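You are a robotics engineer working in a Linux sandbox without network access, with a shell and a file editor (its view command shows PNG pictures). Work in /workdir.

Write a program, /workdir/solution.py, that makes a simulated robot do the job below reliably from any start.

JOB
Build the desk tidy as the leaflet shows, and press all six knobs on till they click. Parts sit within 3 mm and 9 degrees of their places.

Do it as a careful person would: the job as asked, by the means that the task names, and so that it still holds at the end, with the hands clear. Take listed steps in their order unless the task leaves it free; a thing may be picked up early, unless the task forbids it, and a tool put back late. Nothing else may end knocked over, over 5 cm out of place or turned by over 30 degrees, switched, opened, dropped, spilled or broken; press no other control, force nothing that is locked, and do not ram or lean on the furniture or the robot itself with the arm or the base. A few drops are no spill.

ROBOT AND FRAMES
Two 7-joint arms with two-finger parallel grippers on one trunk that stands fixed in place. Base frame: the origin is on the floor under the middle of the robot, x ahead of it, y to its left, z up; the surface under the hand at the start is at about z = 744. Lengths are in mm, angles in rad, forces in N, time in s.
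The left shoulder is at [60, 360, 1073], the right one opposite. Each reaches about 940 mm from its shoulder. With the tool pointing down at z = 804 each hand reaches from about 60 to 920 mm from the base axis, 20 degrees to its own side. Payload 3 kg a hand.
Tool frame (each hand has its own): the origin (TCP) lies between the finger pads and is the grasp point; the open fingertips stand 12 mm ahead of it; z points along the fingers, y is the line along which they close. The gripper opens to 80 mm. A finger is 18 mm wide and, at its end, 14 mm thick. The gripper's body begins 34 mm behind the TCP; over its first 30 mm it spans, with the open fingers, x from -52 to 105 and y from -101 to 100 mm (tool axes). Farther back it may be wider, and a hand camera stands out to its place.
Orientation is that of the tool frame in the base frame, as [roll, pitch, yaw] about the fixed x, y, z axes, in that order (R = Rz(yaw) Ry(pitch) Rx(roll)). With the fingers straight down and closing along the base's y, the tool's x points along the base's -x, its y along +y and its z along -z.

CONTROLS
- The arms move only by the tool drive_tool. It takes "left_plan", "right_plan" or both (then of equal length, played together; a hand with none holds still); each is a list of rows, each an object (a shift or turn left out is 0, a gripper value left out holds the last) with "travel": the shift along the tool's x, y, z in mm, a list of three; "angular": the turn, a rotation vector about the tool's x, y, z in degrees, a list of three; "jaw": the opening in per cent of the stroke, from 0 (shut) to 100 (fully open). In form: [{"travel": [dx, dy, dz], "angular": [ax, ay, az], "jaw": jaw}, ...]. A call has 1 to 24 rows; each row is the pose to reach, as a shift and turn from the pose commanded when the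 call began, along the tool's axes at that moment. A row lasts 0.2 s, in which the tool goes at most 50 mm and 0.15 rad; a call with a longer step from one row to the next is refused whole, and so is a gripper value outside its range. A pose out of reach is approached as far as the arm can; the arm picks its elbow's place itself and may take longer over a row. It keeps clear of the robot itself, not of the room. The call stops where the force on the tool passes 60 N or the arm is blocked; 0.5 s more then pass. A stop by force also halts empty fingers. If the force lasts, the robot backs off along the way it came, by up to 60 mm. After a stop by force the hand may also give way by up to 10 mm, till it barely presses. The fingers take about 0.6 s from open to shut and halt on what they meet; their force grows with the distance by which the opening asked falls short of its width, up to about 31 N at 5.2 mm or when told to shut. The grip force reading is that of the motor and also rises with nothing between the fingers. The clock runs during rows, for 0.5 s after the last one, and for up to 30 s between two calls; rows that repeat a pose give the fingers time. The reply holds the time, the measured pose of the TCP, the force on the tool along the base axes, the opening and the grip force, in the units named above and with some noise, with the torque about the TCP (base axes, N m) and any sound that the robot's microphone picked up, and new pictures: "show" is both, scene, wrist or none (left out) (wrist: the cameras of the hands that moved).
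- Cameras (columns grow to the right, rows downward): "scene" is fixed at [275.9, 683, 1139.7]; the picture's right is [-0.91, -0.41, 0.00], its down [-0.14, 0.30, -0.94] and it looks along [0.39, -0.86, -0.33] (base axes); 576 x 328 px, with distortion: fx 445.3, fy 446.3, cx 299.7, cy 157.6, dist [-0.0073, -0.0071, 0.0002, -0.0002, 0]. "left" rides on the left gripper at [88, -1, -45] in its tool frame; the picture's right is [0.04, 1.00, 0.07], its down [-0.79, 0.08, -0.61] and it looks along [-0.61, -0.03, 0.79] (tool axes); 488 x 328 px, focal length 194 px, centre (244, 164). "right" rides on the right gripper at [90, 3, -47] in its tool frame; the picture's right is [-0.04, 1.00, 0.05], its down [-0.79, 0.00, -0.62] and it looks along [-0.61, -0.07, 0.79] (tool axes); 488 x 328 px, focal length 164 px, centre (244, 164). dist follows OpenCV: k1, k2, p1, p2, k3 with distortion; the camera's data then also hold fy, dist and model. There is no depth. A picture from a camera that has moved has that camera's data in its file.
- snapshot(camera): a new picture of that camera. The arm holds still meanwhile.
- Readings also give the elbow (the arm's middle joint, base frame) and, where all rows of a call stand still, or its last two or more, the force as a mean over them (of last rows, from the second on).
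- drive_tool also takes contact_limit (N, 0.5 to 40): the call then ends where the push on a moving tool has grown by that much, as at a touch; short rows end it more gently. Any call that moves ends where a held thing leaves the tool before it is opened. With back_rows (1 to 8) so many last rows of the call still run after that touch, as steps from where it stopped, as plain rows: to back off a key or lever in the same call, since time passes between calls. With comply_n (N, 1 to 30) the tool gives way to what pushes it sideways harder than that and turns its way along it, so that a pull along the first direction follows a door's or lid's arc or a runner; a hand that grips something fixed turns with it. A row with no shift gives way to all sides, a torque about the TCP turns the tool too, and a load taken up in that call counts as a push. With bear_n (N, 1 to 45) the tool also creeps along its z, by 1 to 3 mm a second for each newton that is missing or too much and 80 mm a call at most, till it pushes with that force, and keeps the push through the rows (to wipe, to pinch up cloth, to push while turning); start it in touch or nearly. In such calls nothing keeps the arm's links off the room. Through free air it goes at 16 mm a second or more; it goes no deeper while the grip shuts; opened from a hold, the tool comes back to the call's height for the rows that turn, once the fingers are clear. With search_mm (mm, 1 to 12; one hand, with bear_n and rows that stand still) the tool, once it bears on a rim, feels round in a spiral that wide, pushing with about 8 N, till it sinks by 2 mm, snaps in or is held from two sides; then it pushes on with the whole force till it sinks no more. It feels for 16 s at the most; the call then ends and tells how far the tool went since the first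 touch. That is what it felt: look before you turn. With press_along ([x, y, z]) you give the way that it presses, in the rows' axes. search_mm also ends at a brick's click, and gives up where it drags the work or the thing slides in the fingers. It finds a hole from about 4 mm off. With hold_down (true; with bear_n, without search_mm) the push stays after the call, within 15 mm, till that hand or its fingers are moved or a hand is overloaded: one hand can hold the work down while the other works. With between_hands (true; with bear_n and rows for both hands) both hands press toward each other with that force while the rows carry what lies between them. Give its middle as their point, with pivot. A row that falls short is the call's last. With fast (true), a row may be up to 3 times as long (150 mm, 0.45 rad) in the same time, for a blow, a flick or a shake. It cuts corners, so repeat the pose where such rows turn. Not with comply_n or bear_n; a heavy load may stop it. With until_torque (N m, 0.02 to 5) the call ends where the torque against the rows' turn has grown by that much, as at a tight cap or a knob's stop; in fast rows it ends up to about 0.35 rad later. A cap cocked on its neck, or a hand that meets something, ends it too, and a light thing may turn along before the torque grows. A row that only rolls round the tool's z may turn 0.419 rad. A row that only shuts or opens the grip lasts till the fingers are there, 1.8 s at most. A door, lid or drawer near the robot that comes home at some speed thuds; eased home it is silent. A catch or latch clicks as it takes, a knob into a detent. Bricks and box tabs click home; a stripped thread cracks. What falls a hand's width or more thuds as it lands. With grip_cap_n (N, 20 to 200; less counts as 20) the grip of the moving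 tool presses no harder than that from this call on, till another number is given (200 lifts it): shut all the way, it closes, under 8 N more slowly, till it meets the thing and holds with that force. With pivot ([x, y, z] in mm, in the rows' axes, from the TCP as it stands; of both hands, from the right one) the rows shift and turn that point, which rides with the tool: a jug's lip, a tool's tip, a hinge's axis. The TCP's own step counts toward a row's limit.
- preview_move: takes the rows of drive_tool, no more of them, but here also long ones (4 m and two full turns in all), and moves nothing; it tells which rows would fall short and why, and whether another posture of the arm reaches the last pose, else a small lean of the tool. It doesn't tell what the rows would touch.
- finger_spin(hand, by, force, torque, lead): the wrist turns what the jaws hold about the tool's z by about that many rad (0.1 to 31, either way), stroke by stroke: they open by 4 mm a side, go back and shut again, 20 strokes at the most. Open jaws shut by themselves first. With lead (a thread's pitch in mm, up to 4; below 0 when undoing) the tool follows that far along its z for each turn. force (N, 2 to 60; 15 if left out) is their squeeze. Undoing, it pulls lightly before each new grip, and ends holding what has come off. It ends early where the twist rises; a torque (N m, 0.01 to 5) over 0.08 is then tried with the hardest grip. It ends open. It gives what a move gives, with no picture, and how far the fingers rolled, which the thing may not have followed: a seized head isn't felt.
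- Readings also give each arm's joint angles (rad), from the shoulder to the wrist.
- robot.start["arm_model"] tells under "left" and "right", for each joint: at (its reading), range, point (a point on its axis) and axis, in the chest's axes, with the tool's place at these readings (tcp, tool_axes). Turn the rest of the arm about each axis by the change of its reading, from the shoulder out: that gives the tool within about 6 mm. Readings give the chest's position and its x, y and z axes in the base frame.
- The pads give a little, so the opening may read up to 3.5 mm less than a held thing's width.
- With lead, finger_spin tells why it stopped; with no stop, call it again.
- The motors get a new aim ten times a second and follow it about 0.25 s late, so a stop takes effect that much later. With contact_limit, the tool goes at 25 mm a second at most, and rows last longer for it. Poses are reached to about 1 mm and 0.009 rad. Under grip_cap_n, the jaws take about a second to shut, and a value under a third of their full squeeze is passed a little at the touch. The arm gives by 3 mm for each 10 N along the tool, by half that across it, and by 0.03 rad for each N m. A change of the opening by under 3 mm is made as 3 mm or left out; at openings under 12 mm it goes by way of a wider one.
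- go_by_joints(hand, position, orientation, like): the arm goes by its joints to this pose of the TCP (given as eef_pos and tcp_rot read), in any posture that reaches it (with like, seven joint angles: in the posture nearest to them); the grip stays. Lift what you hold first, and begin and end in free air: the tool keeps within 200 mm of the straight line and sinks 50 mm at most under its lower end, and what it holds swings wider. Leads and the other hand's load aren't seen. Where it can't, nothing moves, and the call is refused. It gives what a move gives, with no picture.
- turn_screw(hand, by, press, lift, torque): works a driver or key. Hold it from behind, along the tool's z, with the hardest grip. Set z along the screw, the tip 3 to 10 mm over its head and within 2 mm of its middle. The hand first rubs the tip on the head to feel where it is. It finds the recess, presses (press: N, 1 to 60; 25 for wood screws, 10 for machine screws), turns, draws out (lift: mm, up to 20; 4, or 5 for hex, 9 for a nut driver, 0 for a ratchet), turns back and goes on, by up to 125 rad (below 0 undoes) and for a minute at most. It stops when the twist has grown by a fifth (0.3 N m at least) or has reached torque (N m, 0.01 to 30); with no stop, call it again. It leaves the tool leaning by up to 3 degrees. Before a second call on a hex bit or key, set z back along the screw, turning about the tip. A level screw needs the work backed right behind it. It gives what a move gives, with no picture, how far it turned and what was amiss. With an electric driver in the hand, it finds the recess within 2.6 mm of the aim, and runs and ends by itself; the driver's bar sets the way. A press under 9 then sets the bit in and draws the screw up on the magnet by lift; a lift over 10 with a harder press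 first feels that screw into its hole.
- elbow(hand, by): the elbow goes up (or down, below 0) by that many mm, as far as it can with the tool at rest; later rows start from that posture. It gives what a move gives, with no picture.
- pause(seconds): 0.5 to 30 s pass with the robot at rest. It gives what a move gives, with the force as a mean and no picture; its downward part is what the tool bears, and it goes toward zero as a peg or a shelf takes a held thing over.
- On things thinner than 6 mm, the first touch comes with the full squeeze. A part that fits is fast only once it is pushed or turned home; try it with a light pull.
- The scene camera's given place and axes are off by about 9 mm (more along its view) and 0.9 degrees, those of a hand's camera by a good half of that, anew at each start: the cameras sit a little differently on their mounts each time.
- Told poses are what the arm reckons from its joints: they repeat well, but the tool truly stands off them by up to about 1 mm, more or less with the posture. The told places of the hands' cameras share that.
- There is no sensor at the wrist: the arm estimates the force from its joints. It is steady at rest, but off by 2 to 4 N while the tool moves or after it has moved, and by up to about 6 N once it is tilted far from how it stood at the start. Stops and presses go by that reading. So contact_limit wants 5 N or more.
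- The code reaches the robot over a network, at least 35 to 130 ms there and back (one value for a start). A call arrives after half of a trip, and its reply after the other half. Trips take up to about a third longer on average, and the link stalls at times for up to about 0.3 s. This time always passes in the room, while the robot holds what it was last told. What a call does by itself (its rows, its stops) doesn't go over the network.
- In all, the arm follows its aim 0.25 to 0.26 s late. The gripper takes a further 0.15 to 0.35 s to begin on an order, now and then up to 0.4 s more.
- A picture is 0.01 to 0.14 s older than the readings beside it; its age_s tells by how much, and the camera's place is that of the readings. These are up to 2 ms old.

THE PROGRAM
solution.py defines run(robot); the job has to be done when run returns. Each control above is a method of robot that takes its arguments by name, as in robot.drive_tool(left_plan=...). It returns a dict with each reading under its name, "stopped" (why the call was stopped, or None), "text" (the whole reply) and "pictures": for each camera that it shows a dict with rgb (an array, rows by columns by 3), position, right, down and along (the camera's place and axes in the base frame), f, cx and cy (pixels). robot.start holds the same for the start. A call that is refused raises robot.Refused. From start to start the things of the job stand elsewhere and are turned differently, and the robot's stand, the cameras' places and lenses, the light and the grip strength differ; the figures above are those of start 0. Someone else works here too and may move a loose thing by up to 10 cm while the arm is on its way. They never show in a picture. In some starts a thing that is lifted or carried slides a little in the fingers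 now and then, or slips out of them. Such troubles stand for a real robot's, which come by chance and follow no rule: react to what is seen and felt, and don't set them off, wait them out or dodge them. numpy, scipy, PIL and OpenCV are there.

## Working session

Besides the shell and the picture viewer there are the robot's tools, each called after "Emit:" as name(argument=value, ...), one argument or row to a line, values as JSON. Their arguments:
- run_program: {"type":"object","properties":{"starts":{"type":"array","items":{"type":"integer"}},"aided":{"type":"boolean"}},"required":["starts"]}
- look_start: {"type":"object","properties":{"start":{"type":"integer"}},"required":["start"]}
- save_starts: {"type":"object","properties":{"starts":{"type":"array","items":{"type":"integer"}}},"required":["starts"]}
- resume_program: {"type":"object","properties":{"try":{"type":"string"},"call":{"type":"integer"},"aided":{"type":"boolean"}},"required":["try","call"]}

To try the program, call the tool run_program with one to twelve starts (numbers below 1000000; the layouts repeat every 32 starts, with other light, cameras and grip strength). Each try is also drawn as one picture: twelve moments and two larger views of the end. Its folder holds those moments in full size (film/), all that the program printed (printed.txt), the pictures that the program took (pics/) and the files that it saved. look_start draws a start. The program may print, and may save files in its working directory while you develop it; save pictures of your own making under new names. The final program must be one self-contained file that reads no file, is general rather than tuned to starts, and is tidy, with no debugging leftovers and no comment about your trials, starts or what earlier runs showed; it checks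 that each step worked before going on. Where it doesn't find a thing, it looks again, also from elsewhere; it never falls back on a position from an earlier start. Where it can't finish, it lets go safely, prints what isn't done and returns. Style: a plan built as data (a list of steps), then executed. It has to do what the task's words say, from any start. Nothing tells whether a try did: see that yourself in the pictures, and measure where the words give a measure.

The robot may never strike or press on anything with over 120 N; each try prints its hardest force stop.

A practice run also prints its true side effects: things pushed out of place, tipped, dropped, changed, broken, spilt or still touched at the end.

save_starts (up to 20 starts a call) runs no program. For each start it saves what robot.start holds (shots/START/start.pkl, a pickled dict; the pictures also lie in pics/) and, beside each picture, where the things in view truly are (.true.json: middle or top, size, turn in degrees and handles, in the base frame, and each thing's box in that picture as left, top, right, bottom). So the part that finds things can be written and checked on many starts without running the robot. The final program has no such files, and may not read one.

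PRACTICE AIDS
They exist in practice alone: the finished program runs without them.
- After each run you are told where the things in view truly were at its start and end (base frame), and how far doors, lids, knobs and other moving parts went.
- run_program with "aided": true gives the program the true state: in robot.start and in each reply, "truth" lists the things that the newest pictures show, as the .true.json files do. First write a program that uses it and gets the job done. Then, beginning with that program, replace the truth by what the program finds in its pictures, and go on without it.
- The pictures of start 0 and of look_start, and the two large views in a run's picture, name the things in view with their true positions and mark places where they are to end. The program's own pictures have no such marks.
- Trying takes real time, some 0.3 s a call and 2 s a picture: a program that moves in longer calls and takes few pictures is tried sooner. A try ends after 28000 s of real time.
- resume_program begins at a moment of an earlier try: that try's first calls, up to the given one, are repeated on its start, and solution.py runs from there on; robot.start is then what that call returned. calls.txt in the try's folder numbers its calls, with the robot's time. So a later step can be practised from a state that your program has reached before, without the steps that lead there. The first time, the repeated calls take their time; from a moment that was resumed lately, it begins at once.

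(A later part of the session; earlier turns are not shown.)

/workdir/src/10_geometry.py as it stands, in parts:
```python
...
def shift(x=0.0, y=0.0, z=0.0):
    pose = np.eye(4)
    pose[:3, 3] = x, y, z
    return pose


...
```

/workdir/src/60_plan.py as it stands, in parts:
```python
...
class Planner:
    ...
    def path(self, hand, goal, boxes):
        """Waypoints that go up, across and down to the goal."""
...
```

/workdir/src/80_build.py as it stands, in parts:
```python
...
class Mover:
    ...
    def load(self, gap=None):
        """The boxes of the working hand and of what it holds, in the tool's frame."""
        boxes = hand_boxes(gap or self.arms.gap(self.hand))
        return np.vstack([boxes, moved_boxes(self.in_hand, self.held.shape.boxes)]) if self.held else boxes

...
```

Emit:
run_program(
  starts=[1008,1005,1001,1011],
  aided=true,
)

```text
start 1008: the program ran to its end; ended at 896 s after 552 calls; force stops 0; side effects: none; picture: runs/032_start1008/film.png
truly, at the start (base frame, mm): grooved post middle [571.0, 207.0, 785.0], turned -67.0 degrees; grooved post middle [493.0, 75.0, 795.0], turned -40.0 degrees; grooved post middle [727.0, 23.0, 795.0], turned 179.0 degrees; grooved post middle [506.0, -484.0, 785.0], turned 83.0 degrees; grooved post middle [511.0, -133.0, 795.0], turned -174.0 degrees; grooved post middle [675.0, -510.0, 785.0], turned -15.0 degrees; teal tidy panel middle [694.0, 12.0, 796.0], turned 84.0 degrees; teal tidy panel middle [528.0, 29.0, 796.0], turned 84.0 degrees; yellow tidy panel middle [638.0, 17.0, 795.0], turned 84.0 degrees; yellow tidy panel middle [491.0, -321.0, 795.0], turned -96.0 degrees; orange tidy panel middle [583.0, 23.0, 790.0], turned 84.0 degrees; purple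 divider middle [656.0, -338.0, 789.0], turned -96.0 degrees; pink tidy panel middle [601.0, -332.0, 782.0], turned -96.0 degrees; pink tidy panel middle [546.0, -326.0, 782.0], turned -96.0 degrees; raspberry knob middle [422.0, -174.0, 756.0], turned -13.0 degrees; raspberry knob middle [555.0, -204.0, 766.0], turned -159.0 degrees
truly, at the end (base frame, mm): grooved post middle [613.0, -92.0, 806.0], turned -99.0 degrees; grooved post middle [606.0, -156.0, 806.0], turned -99.0 degrees; grooved post middle [670.0, -163.0, 806.0], turned 174.0 degrees; grooved post middle [599.0, -221.0, 806.0], turned 85.0 degrees; grooved post middle [677.0, -99.0, 806.0], turned 173.0 degrees; grooved post middle [663.0, -228.0, 806.0], turned -97.0 degrees; teal tidy panel middle [667.0, -196.0, 805.0], turned 84.0 degrees; teal tidy panel middle [673.0, -130.0, 805.0], turned 84.0 degrees; yellow tidy panel middle [631.0, -224.0, 804.0], turned -7.0 degrees; yellow tidy panel middle [644.0, -96.0, 804.0], turned -6.0 degrees; orange tidy panel middle [638.0, -160.0, 798.0], turned -5.0 degrees; purple divider middle [635.0, -192.0, 789.0], turned -96.0 degrees; pink tidy panel middle [602.0, -188.0, 791.0], turned -96.0 degrees; pink tidy panel middle [609.0, -124.0, 791.0], turned -95.0 degrees; raspberry knob middle [606.0, -156.0, 851.0], turned -114.0 degrees; raspberry knob middle [670.0, -163.0, 851.0], turned -163.0 degrees

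start 1005: the program ran to its end; ended at 1052 s after 674 calls; force stops 0; side effects: none; picture: runs/032_start1005/film.png
truly, at the start (base frame, mm): grooved post middle [474.0, 290.0, 797.0], turned 118.0 degrees; grooved post middle [440.0, 157.0, 787.0], turned 99.0 degrees; grooved post middle [790.0, 278.0, 760.0], turned 91.0 degrees; grooved post middle [505.0, -146.0, 797.0], turned 10.0 degrees; grooved post middle [510.0, -201.0, 797.0], turned -116.0 degrees; grooved post middle [710.0, -283.0, 787.0], turned -38.0 degrees; teal tidy panel middle [567.0, 214.0, 798.0], turned -85.0 degrees; teal tidy panel middle [653.0, -139.0, 798.0], turned 95.0 degrees; yellow tidy panel middle [511.0, 210.0, 797.0], turned 95.0 degrees; yellow tidy panel middle [710.0, -134.0, 797.0], turned 95.0 degrees; orange tidy panel middle [680.0, 224.0, 791.0], turned 95.0 degrees; purple divider middle [540.0, -148.0, 791.0], turned 95.0 degrees; pink tidy panel middle [597.0, -144.0, 784.0], turned 95.0 degrees; pink tidy panel middle [624.0, 219.0, 784.0], turned -85.0 degrees; raspberry knob middle [458.0, 357.0, 757.0], turned -19.0 degrees; raspberry knob middle [485.0, 69.0, 767.0], turned 153.0 degrees
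truly, at the end (base frame, mm): grooved post middle [620.0, 105.0, 808.0], turned 97.0 degrees; grooved post middle [625.0, 38.0, 808.0], turned 94.0 degrees; grooved post middle [691.0, 44.0, 808.0], turned -175.0 degrees; grooved post middle [685.0, 110.0, 808.0], turned 5.0 degrees; grooved post middle [630.0, -27.0, 808.0], turned 95.0 degrees; grooved post middle [696.0, -22.0, 808.0], turned -85.0 degrees; teal tidy panel middle [688.0, 77.0, 807.0], turned -85.0 degrees; teal tidy panel middle [694.0, 11.0, 807.0], turned 95.0 degrees; yellow tidy panel middle [653.0, 107.0, 806.0], turned 3.0 degrees; yellow tidy panel middle [664.0, -25.0, 806.0], turned 5.0 degrees; orange tidy panel middle [658.0, 41.0, 800.0], turned -175.0 degrees; purple divider middle [661.0, 8.0, 790.0], turned 95.0 degrees; pink tidy panel middle [622.0, 71.0, 792.0], turned 95.0 degrees; pink tidy panel middle [627.0, 5.0, 792.0], turned -85.0 degrees; raspberry knob middle [620.0, 104.0, 854.0], turned 87.0 degrees; raspberry knob middle [685.0, 110.0, 854.0], turned -174.0 degrees

start 1001: the program ran to its end; ended at 2253 s after 938 calls; force stops 1, the hardest at 60 N; side effects: none; picture: runs/032_start1001/film.png
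truly, at the start (base frame, mm): grooved post middle [448.0, 82.0, 782.0], turned 96.0 degrees; grooved post middle [533.0, 166.0, 792.0], turned 82.0 degrees; grooved post middle [625.0, 405.0, 792.0], turned 42.0 degrees; grooved post middle [480.0, 9.0, 782.0], turned -73.0 degrees; grooved post middle [716.0, -155.0, 792.0], turned 148.0 degrees; grooved post middle [764.0, 207.0, 768.0], turned -172.0 degrees; teal tidy panel middle [596.0, 282.0, 793.0], turned -75.0 degrees; teal tidy panel middle [651.0, 296.0, 793.0], turned -75.0 degrees; yellow tidy panel middle [631.0, -79.0, 792.0], turned -75.0 degrees; yellow tidy panel middle [741.0, -51.0, 792.0], turned 105.0 degrees; orange tidy panel middle [541.0, 268.0, 786.0], turned 105.0 degrees; purple divider middle [486.0, 253.0, 786.0], turned -75.0 degrees; pink tidy panel middle [576.0, -94.0, 779.0], turned 105.0 degrees; pink tidy panel middle [686.0, -65.0, 779.0], turned 105.0 degrees; raspberry knob middle [403.0, 256.0, 753.0], turned -162.0 degrees; raspberry knob middle [557.0, 403.0, 762.0], turned -164.0 degrees
truly, at the end (base frame, mm): grooved post middle [610.0, 99.0, 803.0], turned 107.0 degrees; grooved post middle [673.0, 117.0, 803.0], turned 106.0 degrees; grooved post middle [655.0, 180.0, 803.0], turned 12.0 degrees; grooved post middle [591.0, 162.0, 803.0], turned -72.0 degrees; grooved post middle [692.0, 53.0, 803.0], turned 102.0 degrees; grooved post middle [628.0, 35.0, 803.0], turned -163.0 degrees; teal tidy panel middle [664.0, 149.0, 802.0], turned -74.0 degrees; teal tidy panel middle [683.0, 85.0, 802.0], turned -74.0 degrees; yellow tidy panel middle [622.0, 172.0, 801.0], turned 16.0 degrees; yellow tidy panel middle [660.0, 45.0, 801.0], turned 16.0 degrees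; orange tidy panel middle [642.0, 108.0, 795.0], turned 16.0 degrees; purple divider middle [651.0, 76.0, 786.0], turned -74.0 degrees; pink tidy panel middle [600.0, 131.0, 787.0], turned 105.0 degrees; pink tidy panel middle [619.0, 67.0, 787.0], turned 107.0 degrees; raspberry knob middle [592.0, 162.0, 849.0], turned 113.0 degrees; raspberry knob middle [655.0, 180.0, 849.0], turned 71.0 degrees

start 1011: the program ran to its end; ended at 910 s after 525 calls; force stops 0; side effects: none; picture: runs/032_start1011/film.png
truly, at the start (base frame, mm): grooved post middle [603.0, 276.0, 781.0], turned 78.0 degrees; grooved post middle [521.0, 352.0, 770.0], turned 72.0 degrees; grooved post middle [767.0, -21.0, 770.0], turned 108.0 degrees; grooved post middle [433.0, -315.0, 781.0], turned -143.0 degrees; grooved post middle [454.0, -285.0, 781.0], turned -42.0 degrees; grooved post middle [660.0, -415.0, 742.0], turned 167.0 degrees; teal tidy panel middle [597.0, 185.0, 782.0], turned -96.0 degrees; teal tidy panel middle [538.0, 192.0, 782.0], turned -96.0 degrees; yellow tidy panel middle [716.0, 173.0, 781.0], turned -96.0 degrees; yellow tidy panel middle [616.0, -198.0, 781.0], turned -96.0 degrees; orange tidy panel middle [657.0, 179.0, 775.0], turned 84.0 degrees; purple divider middle [497.0, -185.0, 774.0], turned -96.0 degrees; pink tidy panel middle [676.0, -204.0, 767.0], turned -96.0 degrees; pink tidy panel middle [557.0, -191.0, 767.0], turned 84.0 degrees; raspberry knob middle [435.0, -78.0, 739.0], turned 131.0 degrees; raspberry knob middle [625.0, 348.0, 739.0], turned 11.0 degrees
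truly, at the end (base frame, mm): grooved post middle [698.0, 54.0, 793.0], turned 177.0 degrees; grooved post middle [629.0, 61.0, 793.0], turned 83.0 degrees; grooved post middle [691.0, -15.0, 793.0], turned -95.0 degrees; grooved post middle [614.0, -78.0, 793.0], turned -6.0 degrees; grooved post middle [622.0, -8.0, 793.0], turned 84.0 degrees; grooved post middle [684.0, -85.0, 793.0], turned 83.0 degrees; teal tidy panel middle [688.0, -50.0, 791.0], turned -96.0 degrees; teal tidy panel middle [695.0, 20.0, 791.0], turned -96.0 degrees; yellow tidy panel middle [649.0, -82.0, 790.0], turned -6.0 degrees; yellow tidy panel middle [664.0, 57.0, 790.0], turned -6.0 degrees; orange tidy panel middle [657.0, -12.0, 784.0], turned 175.0 degrees; purple divider middle [653.0, -47.0, 774.0], turned -96.0 degrees; pink tidy panel middle [618.0, -42.0, 776.0], turned -96.0 degrees; pink tidy panel middle [625.0, 26.0, 776.0], turned 84.0 degrees; raspberry knob middle [698.0, 54.0, 841.0], turned -124.0 degrees; raspberry knob middle [615.0, -77.0, 841.0], turned -15.0 degrees
```

```bash
cd /workdir; python br.py 4 1500; grep -A6 "STEP [6789] " runs/032_start1008/printed.txt | cut -c1-150; cat runs/031_start1008/pics/000_left.json; ls runs/031_start1008/pics | sed -n 200,215p
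```

```text
== runs/032_start1001
0 post#68: rake <76 post@[185,77,1]z[1,-,-]y> rake <96 post@[192,74,1]z[1,-,-]y> rake <117 post@[185,52,1]z[1,-,]y,teal@[87,189,41]z[-.1,,1]y.09> rake <137 post@[185,50,1]z[1,-,-]y> R2(10>9)
1 post#171: rake <181 post@[186,45,1]z[-1,.1,-]y> rake <202 post@[186,38,1]z[-1,.1,-]y> rake <221 post@[189,49,1]z[-1,.1,]y> rake <241 post@[188,63,1]z[-1,.1,-]y> L2(0>0)
2 post#274: rake <282 post@[188,50,1]z[-1,.1,-]y> rake <302 post@[187,39,1]z[-1,.1,]y> rake <322 post@[187,30,1]z[-1,.1,]y> rake <343 post@[187,37,1]z[-1,.1,]y> R2(0>0)
3 post#376: rake <385 post@[186,44,1]z[-1,.1,-]y> rake <405 post@[188,40,1]z[-1,.1,-]y> rake <424 post@[185,44,1]z[1,,-]y> rake <445 post@[189,46,1]z[1,,]y> R2(0>0) !is not where it was! <463 post@[-155,-53,29]z[-,-,1]y> R2(0>0)
15 knob#744: L3(-14>-15) PRESS
16 knob#784: L3(0>0) PRESS
17 knob#825: R3(0>0) PRESS
19 knob#891: rake <900 knob@[-156,227,-2]z[,,1]y> R4(14>15) ALL DONE
== runs/032_start1005
10 purple#284: L5(0>0) x x x !it does not go in! insp0.95(-1,1,0) on x x x !it does not go in! insp0.95(-0,-0,-1) aside L5(0>0)
14 knob#443: L3(0>0) PRESS
16 knob#514: L4(14>15) PRESS
18 knob#590: R3(0>0) PRESS
19 knob#632: L4(-15>-14) PRESS ALL DONE
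== runs/032_start1008
8 yellow#240: R4(0>0) !it has slid in the fingers! insp0.85(-0,10,-0) on
17 knob#456: L2(0>0) !is not where it was! <461 knob@[-167,-10,-2]z[-,,1]y> L3(0>0)
19 knob#525: L3(-14>-14) ALL DONE
== runs/032_start1011
12 pink#335: L5(0>0) !it has slid in the fingers! insp0.98(-1,-0,-0) on
19 knob#499: R3(0>0) ALL DONE
STEP 6 left teal back panel call 200
 pick right 1.6 [-90, 189, 71] lean0 hd90 -> [84, 34, 80] lean0 hd89  t=330
  #203 refit teal 0.90/52 [ 0.03 -0.2  -0.01 -1.19]
  #205 refit teal 0.89/74 [0.15 0.09 0.01 0.01]
  #210 hold 0.91/78 [-0.03  0.23 -0.21 -0.19  0.23  0.15]
  SLID teal true-believed in tool axes [-2.96  0.89 -0.51] tilt 0 0 after fit [-2.78  0.78 -0.3 ]
  #210 refit post 0.95/55 [-0.51  0.5   0.    0.08]
--
STEP 7 right teal back panel call 220
 pick right 1.6 [90, 190, 71] lean0 hd90 -> [84, -35, 80] lean0 hd89  t=363
  #223 refit teal 0.87/52 [-1.02 -0.09 -0.01 -1.01]
  #225 refit teal 0.93/74 [-0.04  0.47  0.02  0.29]
  #230 hold 0.96/78 [ 0.11  0.34 -0.27 -0.15  0.27  0.22]
  #230 refit post 0.99/82 [ 0.05  0.35  0.   -0.18]
  #230 refit post 0.98/51 [-0.63  0.36  0.   -0.86]
--
STEP 8 left yellow side panel call 240
 pick right 3.8 [-90, -190, 50] lean0 hd90 -> [49, 70, 59] lean0 hd-179  t=395
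  #243 refit yellow 0.95/42 [ 0.73 -0.17 -0.    0.08]
  #245 refit yellow 0.77/58 [-0.1   0.05  0.    0.55]
  #250 WIDE1 0.94/66 [ 3.19 -0.05  6.57  0.   -3.16 -0.05]
left yellow side panel: it has slid in the fingers
  #257 WIDE2 0.85/151 [-0.16 -0.25 10.5   0.04 -0.33 -0.16]
--
STEP 9 right yellow side panel call 271
 pick right 2.7 [30, 190, 50] lean0 hd90 -> [50, -70, 59] lean0 hd0  t=457
  #274 refit yellow 0.95/82 [-0.12 -0.06 -0.01 -0.38]
  #276 refit yellow 0.91/82 [0.23 0.2  0.01 0.62]
  #281 hold 0.95/82 [ 0.26  0.03 -0.41  0.01  0.81 -0.03]
  #281 refit post 0.96/80 [-0.5   0.02 -0.   -0.88]
  #281 refit post 0.88/88 [ 0.22 -0.16  0.    0.7 ]
{"position": [310.6, 65.1, 1119.4], "right": [-0.0493, 0.9936, -0.1015], "down": [0.8413, 0.0961, 0.532], "along": [0.5383, -0.0591, -0.8406], "f": 171.2, "cx": 244.0, "cy": 164.0, "age_s": 0.032}1165_right.png
1167_right.json
1167_right.png
1170_right.json
1170_right.png
1172_right.json
1172_right.png
1174_right.json
1174_right.png
1176_right.json
1176_right.png
1178_right.json
1178_right.png
1183_left.json
1183_left.png
1185_left.json
```

```bash
cd /workdir && cat > pp.py <<'E'
from dev import *
import json,os
def pics(run):
    L=sorted((int(os.path.basename(f).split('_')[0]),f) for f in glob.glob(f'runs/{run}/pics/*.json'))
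    return [(n,f.split('_')[-1][:-5],f) for n,f in L if n]
def campose(d):
    P=shift(*d['position']); P[:3,:3]=Rotation.from_matrix(np.c_[d['right'],d['down'],d['along']]).as_matrix(); return P
if __name__=='__main__':
    run=sys.argv[1]; C=[l.split() for l in open(f'runs/{run}/calls.txt') if 'snapshot' in l]; P=pics(run); print(len(C),len(P))
    for c,(n,h,f) in zip(C,P):
        if int(sys.argv[2])<=int(c[0])<=int(sys.argv[3]): print(c[0],c[1],n,h[0],np.round(json.load(open(f))['position']).astype(int).tolist(),end=' | ')
E
python pp.py 031_start1008 190 480; echo; awk '$2>2150 && $2<2720 {printf "%s:%d%s ",$1,$2,substr($4,1,1)}' runs/031_start1008/calls.txt | cut -c1-3500
```

```text
492 492
191 357.1 222 r [490, -319, 994] | 193 361.6 224 r [604, -355, 971] | 195 364.4 227 r [455, -341, 1079] | 199 402.1 232 r [563, -64, 967] | 201 404.6 234 r [563, -65, 904] | 206 412.9 239 r [594, -252, 945] | 227 437.9 261 r [594, -252, 916] | 230 444.2 265 r [429, -475, 959] | 232 446.7 267 r [429, -475, 897] | 237 454.6 272 r [522, -212, 990] | 252 474.4 288 r [522, -213, 959] | 255 479.9 291 r [491, 175, 943] | 257 482.3 293 r [493, 173, 883] | 262 490.6 298 r [528, -84, 977] | 282 514.7 319 r [527, -83, 944] | 285 520.9 322 r [462, -57, 944] | 287 523.4 325 r [517, -57, 894] | 293 538.3 331 l [636, 72, 966] | 295 542.3 333 l [507, 151, 974] | 297 546.3 335 l [403, 30, 983] | 299 550.0 337 l [484, -86, 973] | 301 553.6 340 l [493, 29, 1033] | 305 572.6 344 l [490, 84, 1001] | 307 576.2 346 l [424, 166, 1001] | 309 579.7 348 l [569, 236, 1001] | 311 583.1 351 l [681, 148, 987] | 314 589.9 354 l [830, 132, 982] | 316 592.7 356 l [807, -75, 973] | 318 595.2 358 l [715, -83, 948] | 320 599.4 360 l [623, 6, 947] | 322 603.6 362 l [526, -77, 947] | 324 607.3 364 l [563, -164, 948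] | 326 610.1 366 l [578, -104, 1002] | 328 613.7 368 l [433, -47, 1012] | 330 618.8 371 l [532, 31, 1002] | 332 623.2 373 l [639, 42, 974] | 334 626.0 375 l [490, 58, 1082] | 339 654.8 381 r [447, -375, 996] | 341 658.5 383 r [367, -432, 996] | 343 661.9 385 r [489, -526, 996] | 345 665.3 387 r [622, -470, 982] | 348 672.1 390 r [753, -485, 978] | 350 674.9 392 r [775, -281, 967] | 352 677.4 394 r [686, -253, 943] | 354 681.6 397 r [587, -311, 944] | 356 685.8 399 r [520, -217, 944] | 358 689.5 401 r [572, -150, 944] | 360 692.3 403 r [572, -207, 994] | 362 695.9 405 r [420, -226, 1005] | 364 701.2 407 r [491, -319, 994] | 366 705.6 409 r [604, -356, 971] | 368 708.5 411 r [456, -341, 1078] | 371 734.9 415 r [628, -74, 943] | 373 737.3 417 r [683, -76, 894] | 378 744.8 422 r [662, -218, 972] | 388 762.3 432 r [596, -171, 944] | 392 770.9 436 r [447, -375, 996] | 394 774.5 439 r [367, -432, 996] | 396 777.9 441 r [490, -525, 996] | 398 781.4 443 r [623, -470, 982] | 401 788.2 446 r [754, -484, 978] | 403 791.0 448 r [774, -280, 967] | 405 793.4 450 r [686, -253, 944] | 407 797.7 452 r [586, -311, 944] | 409 801.9 454 r [520, -217, 943] | 411 805.5 456 r [572, -149, 944] | 413 808.4 458 r [573, -207, 994] | 415 812.0 460 r [420, -226, 1004] | 417 817.2 463 r [491, -318, 995] | 419 821.7 465 r [604, -355, 971] | 421 824.5 467 r [456, -340, 1078] | 424 831.5 470 r [462, -53, 944] | 426 833.9 472 r [518, -55, 894] | 434 851.3 480 l [638, 74, 964] | 436 855.3 482 l [508, 152, 972] | 438 859.3 484 l [404, 31, 982] | 440 863.0 487 l [486, -84, 972] | 442 866.6 489 l [494, 31, 1032] | 448 883.9 495 l [490, 84, 1000] | 450 887.5 497 l [423, 165, 1001] | 452 891.0 499 l [568, 235, 1001] | 454 894.4 501 l [680, 148, 987] | 457 901.2 504 l [829, 132, 982] | 459 904.0 506 l [806, -75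, 972] | 461 906.5 508 l [714, -84, 947] | 463 910.7 511 l [622, 6, 947] | 465 914.9 513 l [526, -78, 947] | 467 918.5 515 l [563, -164, 947] | 469 921.4 517 l [578, -105, 1002] | 471 925.0 519 l [433, -47, 1012] | 473 930.1 521 l [532, 30, 1001] | 475 934.5 523 l [640, 42, 974] | 477 937.3 525 l [490, 58, 1082] | 
940:2163d 941:2168d 942:2169d 943:2169s 944:2171d 945:2171s 946:2176d 947:2178d 948:2179d 949:2184d 950:2185d 951:2185s 952:2189d 953:2189s 954:2193d 955:2193s 956:2197d 957:2197s 958:2201d 959:2201s 960:2210d 961:2212g 962:2214d 963:2215d 964:2218d 965:2218s 966:2222d 967:2222s 968:2225d 969:2226s 970:2229d 971:2229s 972:2234d 973:2236d 974:2236s 975:2239d 976:2239s 977:2241d 978:2241s 979:2245d 980:2245s 981:2249d 982:2249s 983:2253d 984:2253s 985:2256d 986:2256s 987:2260d 988:2260s 989:2265d 990:2265s 991:2269d 992:2269s 993:2272d 994:2272s 995:2306d 996:2310d 997:2311d 998:2311s 999:2314d 1000:2314s 1001:2318d 1002:2320d 1003:2321d 1004:2327d 1005:2328d 1006:2328s 1007:2332d 1008:2332s 1009:2336d 1010:2336s 1011:2340d 1012:2340s 1013:2344d 1014:2344s 1015:2354d 1016:2356g 1017:2360d 1018:2364d 1019:2365d 1020:2365s 1021:2368d 1022:2368s 1023:2372d 1024:2374d 1025:2375d 1026:2381d 1027:2382d 1028:2382s 1029:2386d 1030:2386s 1031:2390d 1032:2390s 1033:2394d 1034:2394s 1035:2397d 1036:2397s 1037:2408d 1038:2409g 1039:2413d 1040:2418d 1041:2419d 1042:2419s 1043:2421d 1044:2421s 1045:2423d 1046:2425d 1047:2426d 1048:2427d 1049:2428d 1050:2429d 1051:2433d 1052:2433s 1053:2434d 1054:2436d 1055:2436d 1056:2437d 1057:2438d 1058:2442d 1059:2445d 1060:2447d 1061:2448d 1062:2452d 1063:2452s 1064:2455d 1065:2457d 1066:2457s 1067:2459d 1068:2461d 1069:2464d 1070:2464s 1071:2469d 1072:2469s 1073:2473d 1074:2473s 1075:2477d 1076:2477s 1077:2481d 1078:2481s 1079:2513d 1080:2514d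 1081:2517d 1082:2518s 1083:2521d 1084:2521s 1085:2525d 1086:2525s 1087:2529d 1088:2529s 1089:2534d 1090:2536d 1091:2536s 1092:2539d 1093:2539s 1094:2541d 1095:2541s 1096:2546d 1097:2546s 1098:2550d 1099:2550s 1100:2554d 1101:2554s 1102:2557d 1103:2557s 1104:2562d 1105:2562s 1106:2567d 1107:2567s 1108:2572d 1109:2572s 1110:2575d 1111:2575s 1112:2607d 1113:2609d 1114:2610d 1115:2614d 1116:2614s 1117:2618d 1118:2618s 1119:2622d 1120:2622s 1121:2625d 1122:2625s 1123:2631d 1124:2632d 1125:2632s 1126:2635d 1127:2635s 1128:2638d 1129:2638s 1130:2643d 1131:2643s 1132:2647d 1133:2647s 1134:2651d 1135:2651s 1136:2654d 1137:2654s 1138:2658d 1139:2658s 1140:2663d 1141:2663s 1142:2668d 1143:2668s 1144:2671d 1145:2671s 1146:2705d 1147:2709d 1148:2711d 1149:2711s 1150:2714d 1151:2714s 1152:2716d 1153:2717d 1154:2718d 
```

```bash
cd /workdir && ls && wc -l src/*.py
```

```text
ba.py
br.py
brief.sh
build.py
c1
cal
cal_all.py
dev.py
ed.py
kits.py
lastlog.sh
lg.py
lib0.py
lint.py
m10.py
m11.out
m11.py
m12.py
m13.py
m14.py
m15.py
m16.py
m17.py
m18.py
m19.py
m2.py
m20.py
m21.py
m22.py
m23.py
m24.py
m25.py
m26.py
m27.py
m28.py
m29.py
m3.py
m30.py
m31.py
m32.py
m33.py
m34.py
m35.py
m36.py
m37.py
m38.py
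m39.py
m4.py
m40.py
m41.py
m42.py
m43.py
m44.py
m45.py
m5.py
m50.py
m51.py
m52.py
m52a.txt
m52b.txt
m6.py
m7.py
m8.py
m9.py
meas.py
mk.sh
mont.py
pics
pp.py
runs
shots
solution.py
solution_031.py
src
src_bak1
src_bak2
src_bak3
src_bak4
start0
surv.py
t_collect.py
t_common.py
t_creep.py
t_drag.py
t_elbow.py
t_knob.py
t_knob2.py
t_main.py
t_show.py
t_spin.py
up.py
v
   150 src/10_geometry.py
   217 src/20_shapes.py
   213 src/30_fit.py
   211 src/40_arms.py
   420 src/50_find.py
   323 src/60_plan.py
    33 src/70_steps.py
   513 src/80_build.py
    12 src/99_run.py
  2092 total
```

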